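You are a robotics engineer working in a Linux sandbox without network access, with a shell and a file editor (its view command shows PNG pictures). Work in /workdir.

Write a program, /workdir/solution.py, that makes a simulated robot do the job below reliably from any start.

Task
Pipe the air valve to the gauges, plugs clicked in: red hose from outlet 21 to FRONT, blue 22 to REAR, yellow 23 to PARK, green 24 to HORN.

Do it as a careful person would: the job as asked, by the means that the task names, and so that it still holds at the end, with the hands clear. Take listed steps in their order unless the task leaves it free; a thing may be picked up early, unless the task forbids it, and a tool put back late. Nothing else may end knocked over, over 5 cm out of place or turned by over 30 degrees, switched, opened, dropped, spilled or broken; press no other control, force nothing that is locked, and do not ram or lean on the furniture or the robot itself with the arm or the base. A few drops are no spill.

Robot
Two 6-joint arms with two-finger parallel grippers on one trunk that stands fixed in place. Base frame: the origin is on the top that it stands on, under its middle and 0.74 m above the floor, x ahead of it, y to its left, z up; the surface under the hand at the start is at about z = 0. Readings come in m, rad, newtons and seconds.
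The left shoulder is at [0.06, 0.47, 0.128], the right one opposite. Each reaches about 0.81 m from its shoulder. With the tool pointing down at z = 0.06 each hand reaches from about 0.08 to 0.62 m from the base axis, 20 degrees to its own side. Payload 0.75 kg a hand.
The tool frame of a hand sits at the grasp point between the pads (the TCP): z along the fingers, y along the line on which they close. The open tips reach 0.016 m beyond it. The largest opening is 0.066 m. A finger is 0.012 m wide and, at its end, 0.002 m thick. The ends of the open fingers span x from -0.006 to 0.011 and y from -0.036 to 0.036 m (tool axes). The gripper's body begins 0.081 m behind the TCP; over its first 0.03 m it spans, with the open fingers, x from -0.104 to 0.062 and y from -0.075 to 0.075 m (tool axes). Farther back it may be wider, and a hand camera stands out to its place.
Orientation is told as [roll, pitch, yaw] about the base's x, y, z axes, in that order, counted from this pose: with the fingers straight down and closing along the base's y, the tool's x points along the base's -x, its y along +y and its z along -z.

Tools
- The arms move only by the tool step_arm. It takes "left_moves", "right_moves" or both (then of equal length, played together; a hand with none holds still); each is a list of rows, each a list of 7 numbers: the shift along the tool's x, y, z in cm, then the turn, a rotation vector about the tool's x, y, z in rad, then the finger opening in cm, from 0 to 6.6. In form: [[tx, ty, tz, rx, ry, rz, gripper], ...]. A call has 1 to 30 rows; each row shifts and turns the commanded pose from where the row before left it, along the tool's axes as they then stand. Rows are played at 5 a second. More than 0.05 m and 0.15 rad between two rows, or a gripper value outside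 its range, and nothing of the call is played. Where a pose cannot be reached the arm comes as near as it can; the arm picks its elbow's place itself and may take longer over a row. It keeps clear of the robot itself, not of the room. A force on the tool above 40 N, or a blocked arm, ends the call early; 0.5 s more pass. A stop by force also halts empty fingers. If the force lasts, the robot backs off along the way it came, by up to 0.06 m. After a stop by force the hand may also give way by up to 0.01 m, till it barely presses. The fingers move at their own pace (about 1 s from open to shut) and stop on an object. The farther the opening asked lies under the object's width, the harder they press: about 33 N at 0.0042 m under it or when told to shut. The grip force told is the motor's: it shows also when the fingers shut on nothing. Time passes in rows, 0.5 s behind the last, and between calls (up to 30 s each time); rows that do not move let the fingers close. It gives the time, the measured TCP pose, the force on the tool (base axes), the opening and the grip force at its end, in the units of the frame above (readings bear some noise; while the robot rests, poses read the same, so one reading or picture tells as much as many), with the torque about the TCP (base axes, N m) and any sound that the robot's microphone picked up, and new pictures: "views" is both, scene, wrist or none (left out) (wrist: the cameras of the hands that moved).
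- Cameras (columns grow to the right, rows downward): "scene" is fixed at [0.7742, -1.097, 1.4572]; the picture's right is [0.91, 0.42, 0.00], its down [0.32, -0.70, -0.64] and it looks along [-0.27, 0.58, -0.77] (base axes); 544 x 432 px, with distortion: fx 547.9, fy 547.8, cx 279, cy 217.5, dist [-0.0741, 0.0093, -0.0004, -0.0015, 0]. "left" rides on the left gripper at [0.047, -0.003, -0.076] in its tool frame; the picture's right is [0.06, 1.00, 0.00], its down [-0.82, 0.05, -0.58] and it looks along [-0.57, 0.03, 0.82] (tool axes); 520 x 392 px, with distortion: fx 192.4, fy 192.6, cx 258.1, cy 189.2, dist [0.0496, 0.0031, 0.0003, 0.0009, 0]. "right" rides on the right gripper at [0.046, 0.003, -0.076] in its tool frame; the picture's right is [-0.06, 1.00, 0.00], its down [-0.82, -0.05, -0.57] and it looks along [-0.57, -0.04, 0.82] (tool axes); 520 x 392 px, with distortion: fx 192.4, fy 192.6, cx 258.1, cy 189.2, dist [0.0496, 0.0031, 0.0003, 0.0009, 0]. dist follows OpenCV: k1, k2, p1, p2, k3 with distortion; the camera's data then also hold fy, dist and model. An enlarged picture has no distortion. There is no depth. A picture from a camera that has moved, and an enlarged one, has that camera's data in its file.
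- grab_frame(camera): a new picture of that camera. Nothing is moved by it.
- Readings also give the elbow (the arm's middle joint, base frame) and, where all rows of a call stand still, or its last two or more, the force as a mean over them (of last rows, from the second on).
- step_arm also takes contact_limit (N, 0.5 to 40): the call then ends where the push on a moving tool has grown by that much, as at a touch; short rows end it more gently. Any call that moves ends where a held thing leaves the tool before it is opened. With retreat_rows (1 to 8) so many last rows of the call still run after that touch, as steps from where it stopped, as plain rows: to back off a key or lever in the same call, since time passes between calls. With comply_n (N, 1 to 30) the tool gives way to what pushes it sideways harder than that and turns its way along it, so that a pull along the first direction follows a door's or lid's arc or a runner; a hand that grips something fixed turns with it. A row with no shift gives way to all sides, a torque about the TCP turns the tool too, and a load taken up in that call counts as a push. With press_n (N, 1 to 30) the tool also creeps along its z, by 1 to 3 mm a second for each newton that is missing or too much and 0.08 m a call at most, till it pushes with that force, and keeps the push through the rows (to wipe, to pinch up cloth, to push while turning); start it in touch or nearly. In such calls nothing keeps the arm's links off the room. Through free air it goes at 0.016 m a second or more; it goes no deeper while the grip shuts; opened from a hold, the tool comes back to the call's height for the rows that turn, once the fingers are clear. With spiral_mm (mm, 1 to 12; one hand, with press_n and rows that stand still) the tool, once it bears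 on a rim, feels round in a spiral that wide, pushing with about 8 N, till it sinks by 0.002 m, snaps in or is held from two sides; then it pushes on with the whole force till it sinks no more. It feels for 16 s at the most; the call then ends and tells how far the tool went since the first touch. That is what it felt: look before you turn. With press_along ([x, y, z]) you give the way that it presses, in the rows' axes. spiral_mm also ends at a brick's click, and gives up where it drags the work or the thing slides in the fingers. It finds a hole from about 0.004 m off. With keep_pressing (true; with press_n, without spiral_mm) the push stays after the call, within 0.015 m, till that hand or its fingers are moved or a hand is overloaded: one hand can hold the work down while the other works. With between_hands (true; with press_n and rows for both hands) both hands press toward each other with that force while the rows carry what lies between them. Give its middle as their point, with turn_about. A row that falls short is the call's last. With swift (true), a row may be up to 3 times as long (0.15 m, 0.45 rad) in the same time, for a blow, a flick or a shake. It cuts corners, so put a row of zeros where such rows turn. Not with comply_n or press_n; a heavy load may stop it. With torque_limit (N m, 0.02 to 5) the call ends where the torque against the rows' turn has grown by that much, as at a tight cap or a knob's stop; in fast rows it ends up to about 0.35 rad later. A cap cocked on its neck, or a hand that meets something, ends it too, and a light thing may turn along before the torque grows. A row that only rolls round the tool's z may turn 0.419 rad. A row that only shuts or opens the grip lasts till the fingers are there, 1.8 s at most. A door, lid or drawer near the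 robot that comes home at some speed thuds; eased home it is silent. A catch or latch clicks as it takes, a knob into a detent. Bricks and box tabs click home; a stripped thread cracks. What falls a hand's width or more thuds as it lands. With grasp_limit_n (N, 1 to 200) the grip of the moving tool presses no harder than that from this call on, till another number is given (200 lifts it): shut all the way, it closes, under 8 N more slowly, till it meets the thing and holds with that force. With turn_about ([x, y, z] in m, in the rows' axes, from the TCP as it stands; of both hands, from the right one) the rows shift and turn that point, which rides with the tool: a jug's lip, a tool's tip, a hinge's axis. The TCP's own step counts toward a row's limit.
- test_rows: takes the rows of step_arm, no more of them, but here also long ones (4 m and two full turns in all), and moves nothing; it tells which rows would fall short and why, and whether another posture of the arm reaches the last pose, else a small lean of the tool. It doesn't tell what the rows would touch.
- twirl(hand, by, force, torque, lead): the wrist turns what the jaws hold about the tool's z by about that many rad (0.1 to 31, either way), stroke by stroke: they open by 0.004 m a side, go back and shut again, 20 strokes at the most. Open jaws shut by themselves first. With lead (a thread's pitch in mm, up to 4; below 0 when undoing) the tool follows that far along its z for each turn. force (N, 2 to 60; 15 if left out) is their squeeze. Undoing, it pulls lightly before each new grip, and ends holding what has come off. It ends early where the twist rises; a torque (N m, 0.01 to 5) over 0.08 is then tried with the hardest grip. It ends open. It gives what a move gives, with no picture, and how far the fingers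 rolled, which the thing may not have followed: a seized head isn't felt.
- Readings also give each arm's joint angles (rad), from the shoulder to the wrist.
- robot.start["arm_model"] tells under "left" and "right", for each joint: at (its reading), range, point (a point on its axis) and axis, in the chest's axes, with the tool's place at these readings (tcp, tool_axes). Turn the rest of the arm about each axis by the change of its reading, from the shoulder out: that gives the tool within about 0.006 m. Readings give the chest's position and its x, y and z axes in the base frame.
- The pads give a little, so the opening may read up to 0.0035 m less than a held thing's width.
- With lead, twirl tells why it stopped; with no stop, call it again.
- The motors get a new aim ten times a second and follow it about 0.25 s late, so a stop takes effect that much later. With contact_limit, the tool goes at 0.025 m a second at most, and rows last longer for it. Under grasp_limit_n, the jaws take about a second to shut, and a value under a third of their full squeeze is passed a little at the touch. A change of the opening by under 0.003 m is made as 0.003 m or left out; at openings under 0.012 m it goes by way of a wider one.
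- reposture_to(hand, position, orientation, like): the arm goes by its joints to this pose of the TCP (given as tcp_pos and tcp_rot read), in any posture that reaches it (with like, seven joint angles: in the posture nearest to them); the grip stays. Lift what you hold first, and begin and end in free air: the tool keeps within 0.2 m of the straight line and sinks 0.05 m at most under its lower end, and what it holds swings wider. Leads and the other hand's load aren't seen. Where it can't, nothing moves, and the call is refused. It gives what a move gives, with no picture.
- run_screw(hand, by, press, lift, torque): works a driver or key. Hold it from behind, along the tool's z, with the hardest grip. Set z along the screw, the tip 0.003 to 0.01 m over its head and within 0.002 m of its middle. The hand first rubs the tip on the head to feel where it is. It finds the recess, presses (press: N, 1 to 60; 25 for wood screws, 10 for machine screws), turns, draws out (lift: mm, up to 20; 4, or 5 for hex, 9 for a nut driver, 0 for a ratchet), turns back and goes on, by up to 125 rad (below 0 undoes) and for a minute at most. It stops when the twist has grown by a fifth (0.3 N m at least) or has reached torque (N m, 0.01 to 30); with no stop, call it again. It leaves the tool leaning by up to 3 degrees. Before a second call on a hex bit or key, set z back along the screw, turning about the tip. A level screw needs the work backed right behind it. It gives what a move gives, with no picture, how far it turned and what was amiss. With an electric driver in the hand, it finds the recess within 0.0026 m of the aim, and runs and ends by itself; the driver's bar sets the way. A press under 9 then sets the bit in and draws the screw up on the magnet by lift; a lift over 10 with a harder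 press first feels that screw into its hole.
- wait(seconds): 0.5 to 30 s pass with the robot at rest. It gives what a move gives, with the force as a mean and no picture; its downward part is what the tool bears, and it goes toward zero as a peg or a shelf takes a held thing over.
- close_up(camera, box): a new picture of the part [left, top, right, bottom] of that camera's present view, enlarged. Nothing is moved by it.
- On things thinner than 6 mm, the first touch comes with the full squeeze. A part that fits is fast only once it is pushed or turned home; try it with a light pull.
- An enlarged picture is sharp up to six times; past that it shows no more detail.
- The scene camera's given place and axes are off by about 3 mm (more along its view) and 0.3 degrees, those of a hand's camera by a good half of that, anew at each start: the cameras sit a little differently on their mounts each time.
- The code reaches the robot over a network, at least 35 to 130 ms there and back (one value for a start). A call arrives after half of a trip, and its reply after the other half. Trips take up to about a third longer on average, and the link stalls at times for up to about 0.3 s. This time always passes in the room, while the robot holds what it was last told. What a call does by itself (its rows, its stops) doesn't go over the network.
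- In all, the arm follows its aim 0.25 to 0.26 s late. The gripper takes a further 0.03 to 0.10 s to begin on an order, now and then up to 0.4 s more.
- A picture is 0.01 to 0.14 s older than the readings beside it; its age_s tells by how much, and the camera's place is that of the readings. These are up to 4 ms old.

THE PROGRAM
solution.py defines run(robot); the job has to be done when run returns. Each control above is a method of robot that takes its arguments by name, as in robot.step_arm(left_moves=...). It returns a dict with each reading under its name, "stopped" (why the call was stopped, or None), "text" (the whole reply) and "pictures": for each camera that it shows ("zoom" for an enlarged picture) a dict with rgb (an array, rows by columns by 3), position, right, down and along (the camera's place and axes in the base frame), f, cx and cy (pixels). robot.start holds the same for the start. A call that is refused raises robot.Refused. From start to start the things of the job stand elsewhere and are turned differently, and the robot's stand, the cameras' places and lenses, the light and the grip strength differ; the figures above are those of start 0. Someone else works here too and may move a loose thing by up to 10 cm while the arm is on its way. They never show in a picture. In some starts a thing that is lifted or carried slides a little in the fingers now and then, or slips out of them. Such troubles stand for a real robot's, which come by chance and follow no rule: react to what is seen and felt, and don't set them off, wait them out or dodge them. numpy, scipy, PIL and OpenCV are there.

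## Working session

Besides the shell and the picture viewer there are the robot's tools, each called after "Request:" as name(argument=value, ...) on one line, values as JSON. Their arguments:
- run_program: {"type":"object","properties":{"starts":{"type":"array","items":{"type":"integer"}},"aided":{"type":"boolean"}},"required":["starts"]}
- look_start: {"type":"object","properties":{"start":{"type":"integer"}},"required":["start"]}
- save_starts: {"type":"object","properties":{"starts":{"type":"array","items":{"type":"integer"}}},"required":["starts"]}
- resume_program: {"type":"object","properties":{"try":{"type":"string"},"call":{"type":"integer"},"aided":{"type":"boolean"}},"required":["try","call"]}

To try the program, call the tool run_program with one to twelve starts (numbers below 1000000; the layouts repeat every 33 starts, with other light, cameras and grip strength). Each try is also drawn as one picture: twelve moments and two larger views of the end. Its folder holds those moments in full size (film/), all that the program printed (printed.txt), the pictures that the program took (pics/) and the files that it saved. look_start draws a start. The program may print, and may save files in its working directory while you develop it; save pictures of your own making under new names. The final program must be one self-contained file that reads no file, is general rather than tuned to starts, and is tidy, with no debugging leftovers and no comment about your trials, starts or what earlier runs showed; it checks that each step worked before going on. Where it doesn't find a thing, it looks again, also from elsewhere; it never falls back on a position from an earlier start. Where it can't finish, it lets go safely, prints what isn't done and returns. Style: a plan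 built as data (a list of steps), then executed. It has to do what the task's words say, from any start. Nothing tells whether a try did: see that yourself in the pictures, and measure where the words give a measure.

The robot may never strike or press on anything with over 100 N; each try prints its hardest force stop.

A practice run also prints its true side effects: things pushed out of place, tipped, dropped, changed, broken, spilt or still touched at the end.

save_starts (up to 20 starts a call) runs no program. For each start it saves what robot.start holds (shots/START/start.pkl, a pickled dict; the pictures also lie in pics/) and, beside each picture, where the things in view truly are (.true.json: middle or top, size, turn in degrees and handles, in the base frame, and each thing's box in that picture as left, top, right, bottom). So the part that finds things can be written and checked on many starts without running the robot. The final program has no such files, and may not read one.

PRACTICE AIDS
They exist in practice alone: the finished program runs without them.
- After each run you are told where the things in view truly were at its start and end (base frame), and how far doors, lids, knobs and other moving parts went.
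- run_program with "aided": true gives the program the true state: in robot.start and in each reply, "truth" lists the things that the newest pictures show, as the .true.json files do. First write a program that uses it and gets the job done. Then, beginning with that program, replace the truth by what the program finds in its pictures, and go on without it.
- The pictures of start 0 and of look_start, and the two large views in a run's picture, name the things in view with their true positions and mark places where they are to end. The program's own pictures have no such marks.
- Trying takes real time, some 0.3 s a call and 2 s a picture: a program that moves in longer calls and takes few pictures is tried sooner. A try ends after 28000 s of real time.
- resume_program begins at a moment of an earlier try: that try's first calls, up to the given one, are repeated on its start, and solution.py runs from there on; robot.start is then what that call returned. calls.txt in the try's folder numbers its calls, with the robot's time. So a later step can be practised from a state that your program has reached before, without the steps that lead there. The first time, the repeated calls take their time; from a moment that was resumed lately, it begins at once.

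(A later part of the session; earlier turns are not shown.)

```bash
cd /workdir && cat src/3_arms.py && cat dev/harness.py && cat dev/inj.py
```

```text
# ---------------------------------------------------------------- arms

SIDES = {"right": -1, "left": 1}
OPEN, GRIP_OPENING = 6.6, 3.0
UPPER_ARM, FOREARM, HAND = np.array([0.0595, 0.0, 0.3]), 0.3, 0.1997
JOINT_RANGE = np.array([[-3.0, -1.77, 0.45, -3.0, 0.1, -3.0], [3.0, 1.18, 3.0, 3.0, 2.17, 3.0]])
JOINT_STIFFNESS = np.array([55.0, 230.0, 220.0, 50.0, 100.0, 20.0])


def tool_axes(heading, lean):
    """Fingers down with the camera toward `heading`, then swung toward the camera's side by `lean`."""
    return about_z(heading) @ np.diag([1.0, -1.0, -1.0]) @ about_y(lean)


def shoulder(side):
    return np.array([0.06, 0.47 * SIDES[side], 0.128])


def forward(side, q):
    upper = about_z(q[0]) @ about_y(q[1])
    fore = upper @ about_y(q[2])
    axes = fore @ about_z(q[3]) @ about_y(q[4]) @ about_z(q[5])
    return pose(shoulder(side) + upper @ UPPER_ARM + FOREARM * fore[:, 2] + HAND * axes[:, 2], axes)


def inverse(side, T):
    """Joint angles for a tool pose; one too far away gives a straight elbow, which is outside JOINT_RANGE."""
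    upper, skew = np.linalg.norm(UPPER_ARM), np.arctan2(UPPER_ARM[0], UPPER_ARM[2])
    wrist = carry(T, [0, 0, -HAND]) - shoulder(side)
    bend = np.arccos(np.clip((wrist @ wrist - upper ** 2 - FOREARM ** 2) / (2 * upper * FOREARM), -1, 1))
    swing = np.arctan2(wrist[1], wrist[0])
    lift = np.arctan2(np.hypot(*wrist[:2]), wrist[2]) - np.arctan2(FOREARM * np.sin(bend), upper + FOREARM * np.cos(bend))
    M = (about_z(swing) @ about_y(lift + bend)).T @ T[:3, :3]
    return np.array([swing, lift - skew, bend + skew, np.arctan2(M[1, 2], M[0, 2]),
                     np.arccos(np.clip(M[2, 2], -1, 1)), np.arctan2(M[2, 1], -M[2, 0])])


def reaches(side, *poses):
    joints = np.array([inverse(side, T) for T in poses])
    return bool(np.all((joints > JOINT_RANGE[0]) & (joints < JOINT_RANGE[1])))


def loaded(side, T, point, force):
    """The pose to command so that the soft joints leave the tool at T while its `point` pushes with `force`."""
    q = inverse(side, T)
    lever = np.array([carry(forward(side, q + d), point) - carry(T, point) for d in 1e-5 * np.eye(6)]) / 1e-5
    return forward(side, q + lever @ force / JOINT_STIFFNESS)


def leg(side, A, B, count):
    """Poses after A up to B: the fingertips go straight, the wrist turns as its joints would."""
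    a, b = inverse(side, A), inverse(side, B)
    return [pose(A[:3, 3] + share * (B[:3, 3] - A[:3, 3]), forward(side, a + share * (b - a))[:3, :3])
            for share in np.arange(1, count + 1) / count]


def rows_needed(side, A, B, step):
    poses = [A] + leg(side, A, B, 10)
    distance, angle = 10 * np.max([apart(*pair) for pair in zip(poses, poses[1:])], axis=0)
    joint = np.abs(inverse(side, A) - inverse(side, B)).max()
    return int(np.ceil(max(distance / step, angle / 0.12, joint / 0.16, 1)))


def swirl(T, radius):
    """A level spiral that closes in on T. It shakes the joints out of their friction."""
    count = 3 + round(radius / (0.55 * MM))
    return [pose(about_z(i * np.pi / 3.5) @ [radius * (1 - i / (count - 1)), 0, 0]) @ T for i in range(count)]


class Arm:
    """`at` is the measured tool pose and `aim` the commanded one.

    `held` is the plug's pose in the tool's frame and `route` the waypoints from where that plug was taken.
    `target` names the port that it is for, `port` is that port's pose and `heading` the side that the hand comes from.
    """

    def __init__(self, robot, side):
        self.robot, self.side = robot, side
        self.read(robot.start)
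        self.aim, self.opening = self.at, OPEN
        self.lens = robot.start["pictures"][side]
        self.mount = inv(self.at) @ camera_pose(self.lens)
        self.held, self.route, self.snapped = None, [], False
        self.target = self.port = self.heading = None

    def read(self, reply):
        axes = Rotation.from_euler("xyz", reply[f"{self.side}_tcp_rot"]).as_matrix() @ np.diag([-1, 1, -1])
        self.at = pose(reply[f"{self.side}_tcp_pos"], axes)
        self.width, self.force = reply[f"{self.side}_width"], np.array(reply[f"{self.side}_wrist_force"])

    def rows(self, poses):
        steps = [inv(A) @ B for A, B in zip([self.aim] + poses, poses)]
        self.aim = poses[-1]
        return [[float(v) for v in (*100 * step[:3, 3], *turn_of(step[:3, :3]), self.opening)] for step in steps]

    def look(self, point=None, span=None):
        """A picture `span` metres wide around the point, or the whole view."""
        size = np.array(self.lens["rgb"].shape[1::-1])
        corner, zoom = np.zeros(2), 1.0
        if point is not None:
            ray = carry(inv(self.at @ self.mount), point)
            ray[2] = max(ray[2], 0.02)
            zoom = np.clip(size[0] * ray[2] / (span * self.lens["f"]), 1, 5.5)
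            centre = ray[:2] / ray[2] * self.lens["f"] + [self.lens["cx"], self.lens["cy"]]
            corner = np.clip(centre - size / zoom / 2, 0, size - size / zoom)
        box = [int(v) for v in (*corner, *(corner + size / zoom))]
        view = View(self.robot.close_up(camera=self.side, box=box)["pictures"]["zoom"])
        self.at = view.camera @ inv(self.mount)
        return view

    def tip(self):
        """Where the plug's tip is in the port's frame."""
        return carry(inv(self.port) @ self.at @ self.held, PLUG_TIP)

    def lifted(self, height):
        """The tool's pose raised by this much, or as far as the arm reaches."""
        poses = (pose(share * height * UP) @ self.at for share in np.linspace(1, 0, 7))
        return next((T for T in poses if reaches(self.side, T)), self.at)

    def gazing(self, point, axes, distance):
        """The tool pose with these axes from which the camera sees the point just ahead of the fingers."""
        return placed(axes, carry(self.mount, distance * unit(np.array([0, -0.52, 1]))), point)


# ================= trial harness (not part of the final program)
import pickle as _pk, time as _time, traceback as _tb
np.set_printoptions(precision=1, suppress=True, linewidth=200)
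_LOG, _TXT, _S = [], [], dict(t=0, step='', calls=0)
def _p(*a): _TXT.append(f"{_S['t']:.0f} " + ' '.join(map(str, a)))
def _wrap(cls, name, after=None, before=None):
    f = getattr(cls, name)
    def g(*a, **k):
        if before: before(*a, **k)
        r = f(*a, **k)
        if after: after(r, *a, **k)
        return r
    setattr(cls, name, g)
_STATE = {}
_KEYS = ('aim', 'opening', 'mount', 'route', 'held', 'port', 'heading', 'target', 'snapped')
def _snap():
    job = _S.get('job')
    if job is not None:
        _STATE[_S['calls']] = dict(arms={a.side: {k: __import__('copy').copy(getattr(a, k)) for k in _KEYS} for a in job.arms.values()}, seated=set(job.seated), plugs=dict(job.plugs), rig=job.rig, lane=job.lane, step=_S['step'], port=_S.get('port'))
def _restore(robot):
    job = Job(robot); st = _S['resume']; _S['job'] = job
    for side, d in st['arms'].items():
        for k, v in d.items():
            if v is not None or k != 'aim': setattr(job.arms[side], k, v)
    job.seated = set(st['seated']); job.plugs = dict(st['plugs']); job.rig = st['rig']; job.lane = st.get('lane', 0.147); job.clicked = set(job.seated); job.surveyed = True
    return job
class _Robot:
    def __init__(s, r):
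        s.r, s.start, s.Refused = r, dict(r.start), r.Refused
        if _S.get('resume'): s.start['pictures'] = _S['resume']['pictures']
    def close_up(s, **k):
        r = s.r.close_up(**k); p = r['pictures']['zoom']; _S['truth'] = r.get('truth')
        _LOG.append(dict(cam=k['camera'], pic=dict(p, rgb=cv2.imencode('.jpg', p['rgb'][..., ::-1], [1, 97])[1]), tag=_S['step'], fits=[], t=_S['t']))
        _S['calls'] += 1
        return r
    def step_arm(s, **k):
        r = s.r.step_arm(**k); _S['t'] = r['time_s']; _S['calls'] += 1; _snap()
        ex = [l for l in r['text'].split('\n') if not l.startswith(('left_', 'right_', 'chest', 'time_s', 'left joints', 'right joints', 'stopped in', 'stops so far'))]
        if ex or (r['stopped'] and 'as was asked' not in r['stopped']): _p('  !! call', _S['calls'], (r['stopped'] or '')[:150], ex)
        return r
def _loc(r, v, model, guess, pivot, reach, *a, **k):
    T, q = r; kind = 'plug' if model is plug_edges else 'rig'
    if q > 0: _LOG[-1]['fits'].append((kind, T, q, v.outline(model, T)[1], guess, np.array(pivot), reach))
    _p(f'    pic {len(_LOG)-1} {kind} q {q:.2f} d', (carry(T, pivot) - carry(guess, pivot)) * 1000, 'rot', np.degrees(turn_of(T[:3, :3] @ guess[:3, :3].T)))
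_wrap(View, 'locate', _loc)
def _true(arm):
    P = [t for t in _S.get('truth') or [] if t['name'].endswith('plug')]
    if not P: return []
    t = min(P, key=lambda t: np.linalg.norm(t['centre'] - carry(arm.at @ arm.held, [0, 0, -0.0107])))
    return ['TRUE z', t['centre'][2], 'tilt', t.get('tilt')]
def _sp(ok, job, arm, name, *a):
    if not ok: return _p('  sight', name, 'FAILED')
    _p(f'  sight {name} tip', arm.tip() * 1000, 'axis', np.degrees((inv(arm.port) @ arm.at @ arm.held)[:2, 2]))
_wrap(Job, 'sight_port', _sp)
_wrap(Job, 'sight_held', lambda r, job, arm: _p('  held', arm.held[:3, 3] * 1000, np.degrees(np.arctan2(*arm.held[[0, 2], 2])).round(1), 'off', (inv(arm.held)[:3, 3] - grip_on_plug(GRIP_LEAN)[:3, 3]) * 1000, 'w', arm.width, *_true(arm)))
_wrap(Job, 'find', lambda r, job, c, names: _p('  found', {n: ((inv(job.rig) @ p)[:3, 3] * 1000, (inv(job.rig) @ p)[:3, 2]) for n, p in job.plugs.items()}))
_wrap(View, 'match', lambda r, v, model, T: _p(f'    port match {r:.2f}') if model is port_edges else None)
for _n in ('feel', 'rock'):
    _wrap(Job, _n, lambda r, job, arm, f, *a, _n=_n: _p(f'  {_n} {f}', *a, 'tip', arm.tip() * 1000, 'F', arm.force, 'w', arm.width, 'call', _S['calls']))
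_wrap(Job, 'settle', lambda r, job, arm, goal, tol: _p('  settled', (arm.at[:3, 3] - goal[:3, 3]) * 1000, round(np.degrees(apart(arm.at, goal)[1]), 1)))
_wrap(Job, 'take', lambda r, job, c, name, *a: (lambda arm: _p(f'  gripped {arm.side} z', arm.at[2, 3].round(4), 'F', arm.force))(job.arm_of(name)))
_wrap(Job, 'grip_ferrule', lambda r, job, arm: _p('  FERRULE w', arm.width))
def _mv(r, job, routes, *a, **k):
    for arm, route in routes.items():
        bad = [i for i, T in enumerate(route) if not reaches(arm.side, T)]
        _p(f'    moved {arm.side}', (arm.at[:3, 3] - route[-1][:3, 3]) * 1000, *(['UNREACH', bad, inverse(arm.side, route[bad[0]]).round(2).tolist()] if bad else []))
_wrap(Job, 'move', _mv)
def _step(name):
    def before(job, *a):
        _S['step'] = name + ' ' + ' '.join(getattr(x, 'side', None) or str(x) for x in a); _S['job'] = job; _snap(); _p('STEP', _S['step'], 'call', _S['calls'])
    return before
for _n in ('survey', 'find', 'make_room', 'shift', 'lay_out', 'take', 'bring', 'enter', 'click', 'let_go', 'lay_back', 'inspect'):
    if hasattr(Job, _n): _wrap(Job, _n, before=_step(_n))
_ti = Trouble.__init__
def _trouble(self, *a):
    _ti(self, *a); _p('TROUBLE', *a); print(f"{_S['t']:.0f}s [{_S['step']}]", *a)
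Trouble.__init__ = _trouble
_run = run
def run(robot):
    R = _Robot(robot); t0 = _time.time()
    try: _run(R)
    except Exception as e:
        _p(_tb.format_exc()); print('EXC', repr(e)[:200])
    finally:
        job = _S.get('job')
        if job is not None:
            print('seated', len(job.seated), 'real', round(_time.time() - t0))
            if job.rig is not None:
                sc = R.start['pictures']['scene']; c = carry(inv(camera_pose(sc)), job.rig[:3, 3] + [0.04, 0, 0.06]); c = c[:2] / c[2] * sc['f'] + [sc['cx'], sc['cy']]
                x, y = np.clip(c - [90, 71], 0, [544 - 180, 432 - 143]); _S['step'] = 'end'
                R.close_up(camera='scene', box=[int(x), int(y), int(x) + 180, int(y) + 143])
        _pk.dump(_LOG, open('log.pkl', 'wb')); _STATE['pictures'] = {c: {k: (np.zeros(v.shape[:2] + (0,), np.uint8) if k == 'rgb' else v) for k, v in p.items()} for c, p in R.start['pictures'].items()}; _pk.dump(_STATE, open('state.pkl', 'wb')); open('trace.txt', 'w').write('\n'.join(_TXT))

# ---- fault injection (dev only)
_INJ = {}
def _shot(job, tag):
    R = job.robot; keep = _S['step']; _S['step'] = tag
    sc = R.start['pictures']['scene']; c = carry(inv(camera_pose(sc)), job.rig[:3, 3] + [0.10, 0, 0.05]); c = c[:2] / c[2] * sc['f'] + [sc['cx'], sc['cy']]
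    x, y = np.clip(c - [150, 119], 0, [544 - 300, 432 - 238])
    R.close_up(camera='scene', box=[int(x), int(y), int(x) + 300, int(y) + 238])
    _p('TRUTH', tag, 'pic', len(_LOG) - 1, [carry(inv(job.rig), t['centre']) * 1000 for t in _S.get('truth') or [] if t['name'] == _S['colour'] + ' hose plug'])
    _S['step'] = keep
def _drop(job, arm):
    _p('INJECT', arm.side); print('inject', arm.side, end=': '); held, arm.held = arm.held, None
    job.set_fingers(arm, 3.0); job.play({arm: [arm.aim] * 3}); _shot(job, 'dropped'); arm.held = held
    job.set_fingers(arm, 0)
_bring, _play, _approach, _lay_back = Job.bring, Job.play, Job.approach, Job.lay_back
def _bring2(job, names):
    _S['colour'] = colour = next(c for c, n in HOSES.items() if names[0] in n)
    if 'rng' not in _INJ: _INJ['rng'] = np.random.default_rng(int(abs(job.robot.start['left_tcp_pos'][0]) * 1e5) + _SEED)
    if colour not in _INJ and len(names) == 2:
        r = _INJ['rng']; _INJ[colour] = True
        _INJ['now'] = ('bring' if r.random() < 0.65 else 'approach', r.choice(['left', 'right']), r.uniform(0.15, 1), r.choice(['left', 'right']))
    _S['inbring'] = True
    try: _bring(job, names)
    finally: _S['inbring'] = False
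def _play2(job, paths):
    now = _INJ.get('now')
    if now and now[0] == 'bring' and _S.get('inbring'):
        _INJ['now'] = None; N = len(next(iter(paths.values()))); n = max(1, int(now[2] * N)); _p('row', n, 'of', N); print('row', n, N, end=' ')
        _play(job, {a: p[:n] for a, p in paths.items()}); _drop(job, job.arms[now[1]])
        paths = {a: p[n:] for a, p in paths.items()}
    _play(job, paths)
def _approach2(job, arm, name):
    _approach(job, arm, name); now = _INJ.get('now')
    if now and now[0] == 'approach' and arm.side == now[3]:
        _INJ['now'] = None; _drop(job, job.arms[now[1]])
def _lay_back2(job):
    _lay_back(job)
    if 'colour' in _S: _shot(job, 'laid back')
Job.bring, Job.play, Job.approach, Job.lay_back = _bring2, _play2, _approach2, _lay_back2
_SEED = 0
```

```bash
cd /workdir && cat -n src/4_job.py | sed -n 1,290p
```

```text
     1	
     2	
     3	# ---------------------------------------------------------------- grasps
     4	
     5	HULL = np.array([(x, y, z) for z, half_x, half_y in ((0.014, 0.006, 0.018), (-0.010, 0.012, 0.028), (-0.040, 0.018, 0.040),
     6	                                                    (-0.081, 0.034, 0.075), (-0.110, 0.030, 0.060))
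     7	                 for x in np.linspace(-half_x, half_x, 5) for y in np.linspace(-half_y, half_y, 7)]
     8	                + [(x, y, -0.085) for x in (0.062, -0.070, -0.104) for y in (-0.022, 0.022)])
     9	
    10	
    11	def grip_on_plug(lean):
    12	    """The tool's pose in the frame of a plug whose y points to the side the hand comes from."""
    13	    axes = np.array([[0, 1, 0], [0, 0, 1], [1, 0, 0]]) @ tool_axes(0, lean)
    14	    return pose(PLUG_MIDDLE + [0, 0.008, -0.015 * np.sin(lean)], axes)
    15	
    16	
    17	def raised(grasp, lean, height):
    18	    return grasp @ pose(about_y(-lean) @ [0, 0, -height])
    19	
    20	
    21	def clear(tool, seated):
    22	    """Whether the gripper, posed in the rig's frame, keeps off the table, the rig and the seated plugs."""
    23	    x, y, z = carry(tool, HULL).T
    24	    plugs = [(p.x - 0.009, p.x + 0.009, p.y - 0.009, p.y + 0.009, 0.036) for p in map(PORTS.get, seated)]
    25	    margin = 0.005
    26	    return z.min() > -RIG_HEIGHT - 0.004 and not any(
    27	        np.any((x > x0 - margin) & (x < x1 + margin) & (y > y0 - margin) & (y < y1 + margin) & (z < top + 0.003))
    28	        for x0, x1, y0, y1, top in BLOCKS + plugs)
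    29	
    30	
    31	def lying(x, y, nose):
    32	    """In the rig's frame: a plug on the board with its middle at this place and its nose in this direction."""
    33	    return placed(axes_along(unit(np.array([*nose[:2], 0.0]))), PLUG_MIDDLE, np.array([x, y, LYING_HEIGHT - RIG_HEIGHT]))
    34	
    35	
    36	def lies_flat(plug):
    37	    return abs(plug[2, 2]) < 0.25 and carry(plug, PLUG_MIDDLE)[2] < LYING_HEIGHT + 0.02
    38	
    39	
    40	def find_grasp(arm, plug, lean, rig, seated, most):
    41	    """The tool pose on the plug, rolled round it as little as arm and rig allow, by `most` degrees; else None."""
    42	    plug = pose(plug[:3, 3], axes_along(plug[:3, 2]))
    43	    local = inv(rig) @ plug
    44	    if lies_flat(plug):  # its seeming slope and height are the hand's own error
    45	        local = lying(*carry(local, PLUG_MIDDLE)[:2], local[:3, 2])
    46	    elif abs(plug[2, 2]) > 0.6:
    47	        most = 180
    48	    for roll in sorted(np.arange(-most, most + 1, 10), key=abs):
    49	        way = [raised(pose(axes=about_z(roll * DEG)) @ grip_on_plug(lean), lean, height) for height in (0, 0.03, 0.06)]
    50	        if all(reaches(arm.side, plug @ T) and clear(local @ T, seated) for T in way):
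    51	            return plug @ way[0]
    52	    return None
    53	
    54	
    55	def nose_down(arm, rig, tip, heading):
    56	    """The tool pose that holds its plug upright with the tip at this place of the rig's frame."""
    57	    axes = tool_axes(heading, GRIP_LEAN - np.pi / 2)
    58	    swing = np.cross(axes @ arm.held[:3, 2], -UP)
    59	    axes = turn(unit(swing + 1e-12) * np.arcsin(np.linalg.norm(swing))) @ axes
    60	    return rig @ placed(axes, carry(arm.held, PLUG_TIP), np.asarray(tip, float))
    61	
    62	
    63	def stand_off(name, heading, height=0.055, back=0.06):
    64	    return mouth(name) + about_z(heading) @ [back, 0, height]
    65	
    66	
    67	def heading_at(arm, rig, name):
    68	    """The port's heading, turned toward the arm's own side as far as its reach demands."""
    69	    for heading in PORTS[name].heading + SIDES[arm.side] * np.arange(0, 31, 3) * DEG:
    70	        if reaches(arm.side, *(nose_down(arm, rig, tip, heading) for tip in (mouth(name), stand_off(name, heading)))):
    71	            return heading
    72	    raise Trouble(f"port {name} is out of reach as the plug is held")
    73	
    74	
    75	def bend(arm, rig, down):
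    76	    """Waypoints from the tool pose `down` on a lying plug to an upright plug in front of the rig."""
    77	    outward = SIDES[arm.side]
    78	    start = pose(0.03 * UP - 0.005 * outward * rig[:3, 1]) @ down
    79	    upright = nose_down(arm, rig, (0.13, 0.13 * outward, 0.07), outward * np.pi / 2)
    80	    tail = carry(arm.held, PLUG_TAIL)
    81	    shift = carry(upright, tail) - carry(start, tail)
    82	    return [down, start] + [placed(T[:3, :3], tail, carry(start, tail) + shift * [s ** 1.6, s ** 1.6, s])
    83	                            for T, s in zip(leg(arm.side, start, upright, 9), np.arange(1, 10) / 9)]
    84	
    85	
    86	def uncoil(arm, rig, lane):
    87	    """Waypoints that lift a hose by one plug till it hangs free, and then lay it along the lane like a rope."""
    88	    outward = SIDES[arm.side]
    89	    for y in np.arange(0.05, 0.45, 0.01):
    90	        top = rig @ pose((lane, y * outward, 0.31), tool_axes(outward * np.pi / 2, -GRIP_LEAN))
    91	        if reaches(arm.side, top):
    92	            break
    93	    down = rig @ lying(lane, (y + 0.28) * outward, (0, outward)) @ inv(arm.held)
    94	    shift = down[:3, 3] + 0.02 * UP - top[:3, 3]
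    95	    return [top] + [pose(top[:3, 3] + shift * [*[np.sin(s * np.pi / 2)] * 2, s], T[:3, :3])
    96	                    for T, s in zip(leg(arm.side, top, down, 6), np.arange(1, 7) / 6)] + [down]
    97	
    98	
    99	# ---------------------------------------------------------------- the job
   100	
   101	MISHAPS = 12
   102	BODY_PUSHES = ((14, 4), (17, 3), (20, 2.5), (23, 2), (26, 1.5))  # newtons, and degrees of rocking
   103	SHOULDER_PUSHES = ((18, 3), (22, 3), (26, 3), (30, 3), (34, 3))
   104	LOOKOUTS = [  # x and outward y in the rig's frame, and the camera's distance
   105	    (0.167, 0.255, 0.30), (0.17, 0.03, 0.30), (0.17, 0.50, 0.30), (0.0, 0.32, 0.40), (0.0, 0.10, 0.44)]
   106	
   107	
   108	class Job:
   109	    """`plugs` holds the pose of each loose plug that was last found, under the name of its port."""
   110	
   111	    def __init__(self, robot):
   112	        self.robot = robot
   113	        self.arms = {side: Arm(robot, side) for side in SIDES}
   114	        self.rig, self.lane, self.surveyed = None, None, False
   115	        self.plugs, self.fumbled, self.seated, self.clicked = {}, set(), set(), set()
   116	
   117	    def arm_of(self, name):
   118	        return self.arms[PORTS[name].side]
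   119	
   120	    # ---- moving
   121	
   122	    def play(self, paths):
   123	        """Plays equally long lists of tool poses, one for each arm that moves."""
   124	        for first in range(0, len(next(iter(paths.values()))), 30):
   125	            reply = self.robot.step_arm(**{f"{arm.side}_moves": arm.rows(path[first:first + 30])
   126	                                           for arm, path in paths.items()})
   127	            for arm in self.arms.values():
   128	                arm.read(reply)
   129	                arm.snapped |= arm in paths and "snap" in reply["text"]
   130	                if arm in paths and (reply["stopped"] or f"{arm.side} hand out of reach" in reply["text"]):
   131	                    arm.aim = arm.at
   132	            for arm in self.arms.values():
   133	                if arm.held is not None and arm.width < 0.007:
   134	                    arm.held = None
   135	                    raise Trouble(f"the plug slipped out of the {arm.side} hand")
   136	            if reply["stopped"]:
   137	                raise Trouble(f"a move was stopped: {reply['stopped']}")
   138	
   139	    def move(self, routes, step=0.03):
   140	        """Takes each arm through its waypoints, in step with the other."""
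   141	        paths = {arm: [arm.aim] for arm in routes}
   142	        for goals in zip(*routes.values()):
   143	            count = max(rows_needed(arm.side, paths[arm][-1], goal, step) for arm, goal in zip(routes, goals))
   144	            for arm, goal in zip(routes, goals):
   145	                paths[arm] += leg(arm.side, paths[arm][-1], goal, count)
   146	        self.play({arm: path[1:] for arm, path in paths.items()})
   147	
   148	    def settle(self, arm, goal, tolerance):
   149	        """Brings the tool closer to the goal than the joints' friction lets a plain move."""
   150	        for _ in range(4):
   151	            self.play({arm: leg(arm.side, arm.aim, goal, rows_needed(arm.side, arm.aim, goal, 0.01)) + swirl(goal, 0.006)})
   152	            arm.aim = arm.at
   153	            distance, angle = apart(arm.at, goal)
   154	            if distance < tolerance and angle < 1 * DEG:
   155	                break
   156	
   157	    def set_fingers(self, arm, opening):
   158	        arm.opening = opening
   159	        self.play({arm: [arm.aim] * 3})
   160	
   161	    def lookout(self, arm, x, y, distance):
   162	        """A place on the board, and a tool pose that looks down on it; slantwise if it is far, but not over the rig."""
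   163	        place = carry(self.rig, [x, y * SIDES[arm.side], LYING_HEIGHT - RIG_HEIGHT])
   164	        poses = [arm.gazing(place, self.rig[:3, :3] @ tool_axes(SIDES[arm.side] * np.pi / 2, lean * DEG), distance)
   165	                 for lean in ((-12, -20, -28, -36, -44) if x > 0.1 else (-12, -20))]
   166	        return place, next((T for T in poses if reaches(arm.side, T)), poses[-1])
   167	
   168	    def home(self, arm):
   169	        return self.lookout(arm, *LOOKOUTS[0])[1]
   170	
   171	    def go_home(self):
   172	        self.move({arm: [self.home(arm)] for arm in self.arms.values()})
   173	
   174	    # ---- looking
   175	
   176	    def survey(self):
   177	        """Finds the rig from high above; then each hand takes a closer look at its own ports."""
   178	        for x, y, heading in ((0.27, 0.12, 180), (0.27, 0.22, 150), (0.35, 0.12, 180), (0.20, 0.18, 130)):
   179	            self.move({arm: [pose((x, y * SIDES[arm.side], 0.33), tool_axes(heading * DEG * SIDES[arm.side], 5 * DEG))]
   180	                       for arm in self.arms.values()})
   181	            match, rough = max((arm.look().manifold() for arm in self.arms.values()), key=lambda found: found[0])
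   182	            if match > 0.3 and self.survey_closely(rough):
   183	                return
   184	        raise Trouble("the rig is not found")
   185	
   186	    def overlook(self, rough):
   187	        """Each hand looks down on its own ports, from above any hoses. Gives its view and the rig's pose in it."""
   188	        heading, lean, distance = (120, -15, 0.39) if self.seated else (180, 5, 0.22)
   189	        self.move({arm: [arm.gazing(carry(rough, middle_of(side)), tool_axes(SIDES[side] * heading * DEG, lean * DEG), distance)]
   190	                   for side, arm in self.arms.items()})
   191	        views = {side: arm.look(carry(rough, middle_of(side)), 0.34) for side, arm in self.arms.items()}
   192	        return {side: (view, view.rig(self.seated, rough, middle_of(side), 0.06)) for side, view in views.items()}
   193	
   194	    def survey_closely(self, rough):
   195	        seen = {}
   196	        for side, (view, rig) in self.overlook(rough).items():
   197	            matches = [view.match(port_edges, rig @ pose(mouth(name)))
   198	                       for name, port in PORTS.items() if port.side == side and name not in self.seated]
   199	            if matches and np.median(matches) < (0.4 if self.seated else 0.52):
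   200	                return False
   201	            # The rig stands level: what tilt it seems to have is the hand's own.
   202	            hand = self.arms[side].at[:3, 3]
   203	            seen[side] = hand + turn(np.cross(rig[:3, 2], UP)) @ (carry(rig, middle_of(side)) - hand)
   204	        axes = about_z(bearing(seen["left"] - seen["right"]) - bearing(middle_of("left") - middle_of("right")))
   205	        rig = placed(axes, sum(map(middle_of, SIDES)) / 2, np.r_[sum(seen.values())[:2] / 2, RIG_HEIGHT])
   206	        self.surveyed = apart(rig, rough)[1] < 10 * DEG and np.hypot(*(carry(rig, middle_of("left")) - seen["left"])[:2]) < 0.018
   207	        if self.surveyed:
   208	            self.rig = rig
   209	        return self.surveyed
   210	
   211	    def inspect(self):
   212	        """Looks over the finished work: a port that shows its open mouth has lost its plug."""
   213	        looks = self.overlook(self.rig)
   214	        self.go_home()
   215	        for colour, names in HOSES.items():
   216	            for name in names:
   217	                view, rig = looks[PORTS[name].side]
   218	                port = rig @ pose(mouth(name))
   219	                if view.match(port_edges, port) > 0.6 and view.shows(port, colour, 5, 35) < 0.2:
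   220	                    self.seated.discard(name)
   221	                    self.clicked.discard(name)
   222	        if len(self.seated) < len(PORTS):
   223	            raise Trouble("a plug has come out")
   224	
   225	    def spot(self, arm, colour, lookout, known):
   226	        """Looks from there for the nearest loose plug of that colour, apart from those known. None if there is none."""
   227	        near, T = self.lookout(arm, *lookout)
   228	        self.move({other: [T if other is arm else self.home(other)] for other in self.arms.values() if other.held is None})
   229	        taken = [carry(self.rig, mouth(name)) for name in PORTS if colour == "yellow" or name in self.seated]
   230	        taken += [carry(plug, PLUG_MIDDLE) for plug in known]
   231	        places = [place for place in arm.look(near, 0.42).lumps(colour)
   232	                  if all(np.linalg.norm((place - other)[:2]) > 0.025 for other in taken)]
   233	        places.sort(key=lambda place: np.linalg.norm(place - near))
   234	        plugs = (arm.look(place, 0.11).plug_near(place, colour) for place in places[:5])
   235	        return next((plug for plug in plugs if plug is not None and all(apart(plug, other)[0] > 0.06 for other in known)), None)
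   236	
   237	    def find(self, colour, names):
   238	        """Finds a plug of the hose for each of these ports, or at least one: in front of the rig, then all around it."""
   239	        found = []
   240	        for lookout, arm in product(LOOKOUTS, self.arms.values()):
   241	            plug = self.spot(arm, colour, lookout, found) if len(found) < len(names) else None
   242	            found += [] if plug is None else [plug]
   243	        self.go_home()
   244	        if not found:
   245	            raise Trouble(f"no {colour} plug is found")
   246	        found.sort(key=lambda plug: plug[1, 3])
   247	        self.plugs = dict(zip(names if found[0][1, 3] < 0 else names[-len(found):], found))
   248	        if self.lane is None:  # the first hose leaves its place free for the others
   249	            self.lane = np.clip(np.mean([(inv(self.rig) @ plug)[0, 3] for plug in found]), 0.13, 0.17)
   250	
   251	    def sight_held(self, arm):
   252	        """Measures how the plug sits between the fingers."""
   253	        plug = arm.at @ arm.held
   254	        for span, reach, turns, depths in ((0.12, 0.015, spins((0, -10, 10, -20, 20), z=ROLLS), (1, 0.95, 1.05)),
   255	                                           (0.075, 0.002, spins((0, -4, 4), z=(0, -5, 5)), (1, 0.98, 1.02))):
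   256	            view = arm.look(carry(plug, PLUG_MIDDLE + 0.005 * UP), span)
   257	            plug, match = view.locate(plug_edges, plug, PLUG_MIDDLE, reach, turns, depths, 0.2)
   258	        if match < 0.35:
   259	            raise Trouble(f"the plug is not seen in the {arm.side} hand")
   260	        arm.held = inv(arm.at) @ pose(plug[:3, 3], axes_along(plug[:3, 2], -arm.at[:3, 2]))
   261	
   262	    def sight_port(self, arm, name, reach):
   263	        """Measures the port from where the hand is. Tells whether it was seen."""
   264	        view = arm.look(arm.port[:3, 3], 0.12 + 4 * reach)
   265	        view.blank_out(arm.at @ arm.held)
   266	        rig = view.rig(self.seated, arm.port @ pose(-mouth(name)), mouth(name), reach)
   267	        arm.port = rig @ pose(mouth(name))
   268	        return view.match(port_edges, arm.port) > 0.4
   269	
   270	    # ---- taking and bringing
   271	
   272	    def grasp_on(self, arm, plug, lean):
   273	        grasp = find_grasp(arm, plug, lean, self.rig, self.seated, 20 if lean == GRIP_LEAN else 40)
   274	        if grasp is None:
   275	            raise Trouble(f"the {arm.side} hand cannot grip the plug where it lies")
   276	        return grasp
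   277	
   278	    def take(self, colour, name, lean=GRIP_LEAN):
   279	        """Grips the plug with the fingertips down on the board, so that it sits deep between them."""
   280	        arm, plug = self.arm_of(name), self.plugs[name]
   281	        for height, reach in ((0.06, 0.035), (0.025, 0.015)):
   282	            self.fumbled.add(name)
   283	            self.move({arm: [raised(self.grasp_on(arm, plug, lean), lean, height)]})
   284	            arm.opening = GRIP_OPENING
   285	            view = arm.look(carry(plug, PLUG_MIDDLE), 0.10 + height)
   286	            plug, match = view.locate(plug_edges, plug, PLUG_MIDDLE, reach, spins(y=(0, -6, 6), z=ROLLS),
   287	                                      (1, 0.9, 1.1), 0.15, colour)
   288	            if not view.is_plug(plug, match, colour):
   289	                self.fumbled.discard(name)
   290	                raise Trouble(f"the {colour} plug is no longer where it was")
```

```bash
cd /workdir && cat -n src/4_job.py | sed -n 290,550p
```

```text
   290	                raise Trouble(f"the {colour} plug is no longer where it was")
   291	        grasp = self.grasp_on(arm, plug, lean)
   292	        self.settle(arm, raised(grasp, lean, 0.022), 0.002)
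   293	        self.move({arm: [raised(grasp, lean, -0.011)]}, step=0.003)
   294	        self.set_fingers(arm, 0)
   295	        if not 0.0115 < arm.width < 0.0185:
   296	            raise Trouble(f"the {arm.side} hand missed the {colour} plug")
   297	        arm.held, arm.route, arm.target, arm.port, arm.snapped = inv(grip_on_plug(lean)), [arm.at], name, None, False
   298	        self.sight_held(arm)
   299	        error = inv(arm.held)[:3, 3] - grip_on_plug(lean)[:3, 3]
   300	        if lean == GRIP_LEAN and (error[1] > 0.0035 or abs(error[2]) > 0.008):
   301	            raise Trouble(f"the {arm.side} hand has a poor grip on the {colour} plug")
   302	        self.fumbled.discard(name)
   303	
   304	    def can_grip(self, arm, plug, lean, most, spare):
   305	        shifts = spare * np.array([[1, -SIDES[arm.side], 0], [-1, 0, 0]])
   306	        return all(find_grasp(arm, pose(shift) @ plug, lean, self.rig, self.seated, most) is not None for shift in shifts)
   307	
   308	    def handy(self, arm, plug, spare):
   309	        """Whether the plug lies nose outward and its hand can take it as the port needs, with room to spare."""
   310	        return plug[1, 2] * SIDES[arm.side] > 0.6 and lies_flat(plug) and self.can_grip(arm, plug, GRIP_LEAN, 10, spare)
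   311	
   312	    def any_lean(self, name):
   313	        """A lean of the hand at which it can grip that plug at all; None if there is none."""
   314	        return next((lean * DEG for most, lean in product((10, 30), (15, 0, -15, -30, 30))
   315	                     if self.can_grip(self.arm_of(name), self.plugs[name], lean * DEG, most, 0.005)), None)
   316	
   317	    def make_room(self, colour, names):
   318	        """Lays the hose down afresh till each hand can take its plug as the port needs."""
   319	        for _ in range(5):
   320	            awkward = [name for name in names if name not in self.plugs or name in self.fumbled
   321	                       or not self.handy(self.arm_of(name), self.plugs[name], 0.008)]
   322	            if not awkward:
   323	                return
   324	            leans = {name: self.any_lean(name) for name in self.plugs}
   325	            name = next((name for name in awkward + names if leans.get(name) is not None), None)
   326	            if name is None:
   327	                break
   328	            self.take(colour, name, leans[name])
   329	            if name in awkward and len(self.plugs) == len(names):
   330	                self.shift(self.arm_of(name))
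   331	            else:
   332	                self.lay_out(self.arm_of(name), colour)
   333	            self.find(colour, names)
   334	        raise Trouble(f"a {colour} plug is out of reach")
   335	
   336	    def shift(self, arm):
   337	        """Draws the plug in hand outward to a handy place."""
   338	        outward = SIDES[arm.side]
   339	        x, y, _ = carry(inv(self.rig) @ arm.at @ arm.held, PLUG_MIDDLE)
   340	        x = x if 0.12 < x < 0.24 else self.lane
   341	        far = 0.10 if len(self.seated) % 2 else np.clip(outward * y + 0.02, 0.22, 0.32)
   342	        places = [self.rig @ lying(x, outward * y, (0, outward)) for y in np.arange(far, 0.42, 0.01)]
   343	        down = next((place for place in places if self.handy(arm, place, 0.022)), places[-1]) @ inv(arm.held)
   344	        height = 0.03 if lies_flat(arm.at @ arm.held) and apart(arm.at, down)[1] < 45 * DEG else 0.10
   345	        arm.route = [arm.at]
   346	        self.move({arm: [arm.lifted(height), pose(height * UP) @ down, pose(0.03 * UP) @ down]}, step=0.015)
   347	        self.put_down(arm, down)
   348	
   349	    def lay_out(self, arm, colour):
   350	        """Lays the hose out straight by the plug in hand, and lets go once its other end is seen safe on the board."""
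   351	        other = next(other for other in self.arms.values() if other is not arm)
   352	        for _ in range(3):
   353	            *way, down = uncoil(arm, self.rig, self.lane)
   354	            arm.route = [down]
   355	            self.move({arm: [arm.lifted(0.08)] + way, other: [self.home(other)] * (len(way) + 1)}, step=0.02)
   356	            y = SIDES[other.side] * (inv(self.rig) @ down)[1, 3] + HOSE_LENGTH
   357	            plug = self.spot(other, colour, (self.lane, y, 0.30), [arm.at @ arm.held])
   358	            if plug is not None and lies_flat(plug) and 0.08 < (inv(self.rig) @ plug)[0, 3] < 0.24:
   359	                break
   360	        self.put_down(arm, down)
   361	
   362	    def put_down(self, arm, down):
   363	        self.move({arm: [pose(-0.006 * UP) @ down]}, step=0.004)
   364	        arm.held, arm.route = None, []
   365	        self.set_fingers(arm, GRIP_OPENING)
   366	        self.move({arm: [arm.lifted(0.06)]})
   367	        arm.opening = OPEN
   368	
   369	    def bring(self, names):
   370	        """Bends the hose into an arch in front of the rig and carries it over the other hoses to its ports."""
   371	        for name in names:
   372	            arm = self.arm_of(name)
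   373	            heading = heading_at(arm, self.rig, name)
   374	            if arm.side == "right":
   375	                over = [((0.12, -0.13, 0.23), -np.pi / 2), (stand_off(name, heading, 0.23), heading)]
   376	            else:
   377	                over = [((0.11, 0.13, 0.17), 80 * DEG), ((0.08, min(PORTS[name].y + 0.05, 0.18), 0.17), 75 * DEG)]
   378	            over.append((stand_off(name, heading), heading))
   379	            arm.route = bend(arm, self.rig, arm.at) + [nose_down(arm, self.rig, *waypoint) for waypoint in over]
   380	        self.move({arm: arm.route[1:] for arm in map(self.arm_of, names)}, step=0.025)
   381	
   382	    def lay_back(self):
   383	        """After a mishap: takes the hands back the way they came and lays down what they hold."""
   384	        for arm in self.arms.values():
   385	            if arm.route and arm.snapped:
   386	                self.let_go(arm.target)
   387	            elif arm.held is not None and arm.port is not None:
   388	                self.withdraw(arm)
   389	        on_way = [arm for arm in self.arms.values() if len(arm.route) > 1]
   390	        holding = [arm for arm in on_way if arm.held is not None]
   391	        passed = max(1, min((np.argmin([apart(arm.at, T)[0] for T in arm.route]) for arm in on_way), default=0))
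   392	        dangling = len(holding) < len(on_way) and passed > 3
   393	        if holding and len(self.seated) % 2:
   394	            arm = holding[0]
   395	            arm.route[:-3] = bend(arm, self.rig, self.rig @ lying(self.lane, 0.12 * SIDES[arm.side], (0, SIDES[arm.side])) @ inv(arm.held))
   396	        if on_way:
   397	            last = min(passed, len(on_way[0].route) - 3) if dangling else 1
   398	            self.move({arm: [pose(max(0, arm.route[passed][2, 3] - arm.at[2, 3]) * UP) @ arm.aim]
   399	                       + arm.route[passed:last - 1:-1] for arm in on_way}, step=0.025)
   400	        for arm in self.arms.values():
   401	            if arm.held is None:
   402	                self.set_fingers(arm, max(arm.opening, GRIP_OPENING))
   403	                self.move({arm: [arm.lifted(np.clip(0.2 - arm.at[2, 3], 0, 0.06))]})
   404	                arm.opening, arm.route = OPEN, []
   405	        for arm in self.arms.values():
   406	            if arm.held is not None and dangling:
   407	                self.lay_out(arm, next(colour for colour, names in HOSES.items() if arm.target in names))
   408	            elif arm.held is not None:
   409	                self.put_down(arm, arm.route[0])
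   410	        if self.rig is not None:
   411	            self.go_home()
   412	
   413	    # ---- plugging in
   414	
   415	    def over_port(self, arm, height, back=0.0):
   416	        return nose_down(arm, arm.port, about_z(arm.heading) @ [back, 0, height], arm.heading)
   417	
   418	    def bearing_on(self, arm, force, tilt=(0, 0, 0)):
   419	        """The pose to command for the plug to push on the port with this force, tilted about its tip."""
   420	        goal = nose_down(arm, arm.port @ pose(min(arm.tip()[2], 0) * UP, turn(tilt)), (0, 0, 0), arm.heading)
   421	        return loaded(arm.side, goal, carry(arm.held, PLUG_TIP), -force * arm.port[:3, 2])
   422	
   423	    def feel(self, arm, force, radius):
   424	        """Slides the nose round on the port in a spiral."""
   425	        aim = self.bearing_on(arm, force)
   426	        self.play({arm: leg(arm.side, arm.aim, aim, max(3, rows_needed(arm.side, arm.aim, aim, 0.01))) + swirl(aim, radius)})
   427	
   428	    def rock(self, arm, force, angle):
   429	        """Rocks the plug a little about its tip while pushing, which walks it in without jamming."""
   430	        path = []
   431	        for row in range(19):
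   432	            fade = min(1, (18 - row) / 5)
   433	            tilt = about_z(row * np.pi / 6) @ [angle * DEG * min(fade, (row + 1) / 2), 0, 0]
   434	            shake = about_z(-row * np.pi / 3.5) @ [0.003 * fade, 0, 0]
   435	            path.append(pose(shake) @ self.bearing_on(arm, force, tilt))
   436	        self.play({arm: leg(arm.side, arm.aim, path[0], rows_needed(arm.side, arm.aim, path[0], 0.01)) + path[1:]})
   437	
   438	    def approach(self, arm, name):
   439	        """Finds the port, from another place if need be, and brings the nose just above it."""
   440	        self.sight_held(arm)
   441	        arm.heading = heading_at(arm, self.rig, name)
   442	        for height, back in ((0.055, 0.06), (0.04, 0.06), (0.06, 0.04), (0.08, 0.08)):
   443	            arm.port = self.rig @ pose(mouth(name))
   444	            self.move({arm: [self.over_port(arm, height, back)]}, step=0.015)
   445	            if self.sight_port(arm, name, 0.035):
   446	                self.move({arm: [self.over_port(arm, 0.018)]}, step=0.015)
   447	                if self.sight_port(arm, name, 0.012):
   448	                    self.settle(arm, self.over_port(arm, 0.007), 0.002)
   449	                    self.sight_held(arm)
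   450	                    if self.sight_port(arm, name, 0.004):
   451	                        return
   452	        self.surveyed = False
   453	        raise Trouble(f"port {name} is not seen")
   454	
   455	    def enter(self, name):
   456	        """Feels the plug's nose into the port's mouth."""
   457	        arm = self.arm_of(name)
   458	        for _ in range(4):
   459	            self.approach(arm, name)
   460	            seen = arm.port
   461	            for radius, force in ((0.008, 8), (0.010, 11), (0.012, 14)):
   462	                arm.port = seen
   463	                self.feel(arm, 5, radius)
   464	                if np.linalg.norm(arm.tip()[:2]) > 0.007:
   465	                    break
   466	                arm.port = seen @ pose([*arm.tip()[:2], 0])
   467	                self.rock(arm, force, 4)
   468	                if arm.tip()[2] < -0.0055:
   469	                    self.sight_held(arm)
   470	                    arm.port = seen @ pose([*carry(inv(seen) @ arm.at @ arm.held, PLUG_TIP)[:2], 0])
   471	                    return
   472	            self.withdraw(arm)
   473	        raise Trouble(f"the plug does not go into port {name}")
   474	
   475	    def withdraw(self, arm):
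   476	        if arm.tip()[2] < 0.004:
   477	            self.feel(arm, -4, 0.004)
   478	            self.move({arm: [self.over_port(arm, 0.025)]}, step=0.004)
   479	
   480	    def push(self, arm, pushes):
   481	        """Pushes harder and harder till the plug clicks or slides in the fingers, then tries it with a light pull."""
   482	        for force, angle in pushes:
   483	            if not arm.snapped and arm.tip()[2] > -0.018:
   484	                self.rock(arm, force, angle)
   485	        depth = arm.tip()[2]
   486	        self.feel(arm, -4 if arm.snapped else 0, 0.003)
   487	        arm.snapped &= bool(arm.tip()[2] < depth + 0.003)
   488	
   489	    def grip_ferrule(self, arm):
   490	        """Shifts the grip up to the ferrule, where the fingers bear on the plug's shoulder and cannot slide."""
   491	        self.set_fingers(arm, 2.6)
   492	        self.sight_held(arm)
   493	        plug = arm.at @ arm.held
   494	        self.settle(arm, plug @ pose(-0.018 * UP) @ grip_on_plug(GRIP_LEAN), 0.0015)
   495	        arm.held = inv(arm.at) @ plug
   496	        self.set_fingers(arm, 0)
   497	
   498	    def click(self, name):
   499	        arm = self.arm_of(name)
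   500	        self.push(arm, BODY_PUSHES)
   501	        if not arm.snapped:
   502	            self.grip_ferrule(arm)
   503	            self.push(arm, SHOULDER_PUSHES)
   504	
   505	    def let_go(self, name):
   506	        arm = self.arm_of(name)
   507	        self.seated.add(name)
   508	        if arm.snapped:
   509	            self.clicked.add(name)
   510	        self.move({arm: [arm.at]}, step=0.008)
   511	        heights = (0.012, 0.072, 0.23) if arm.side == "right" else (0.012, 0.072)
   512	        back = [pose(arm.port[:3, :3] @ about_z(arm.heading) @ [0.04, 0, height]) @ arm.at for height in heights]
   513	        arm.held, arm.route, arm.snapped = None, [], False
   514	        self.set_fingers(arm, 2.6)
   515	        self.move({arm: back + [self.home(arm)]})
   516	        arm.opening = OPEN
   517	
   518	
   519	# ---------------------------------------------------------------- the plan
   520	
   521	def plan(job):
   522	    """The steps that are left, as (action, arguments...)."""
   523	    steps = [] if job.surveyed else [("survey",)]
   524	    for colour, ports in HOSES.items():
   525	        names = [name for name in ports if name not in job.seated]
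   526	        if names:
   527	            steps += [("find", colour, names), ("make_room", colour, names)]
   528	            steps += [("take", colour, name) for name in names]
   529	            steps += [("bring", names)]
   530	            steps += [("enter", name) for name in names]
   531	            steps += [(action, name) for name in names for action in ("click", "let_go")]
   532	    return steps + [("inspect",)]
   533	
   534	
   535	def run(robot):
   536	    job = Job(robot)
   537	    steps, mishaps = plan(job), 0
   538	    while steps:
   539	        action, *arguments = steps.pop(0)
   540	        try:
   541	            getattr(job, action)(*arguments)
   542	        except (Trouble, robot.Refused):
   543	            mishaps += 1
   544	            steps = [("lay_back",)] + (plan(job) if mishaps < MISHAPS else [])
   545	            if mishaps > MISHAPS + 1:
   546	                break
   547	    for colour, names in HOSES.items():
   548	        for name in names:
   549	            if name not in job.clicked:
   550	                print(f"Not done: the {colour} hose is not clicked into {name}.")
```

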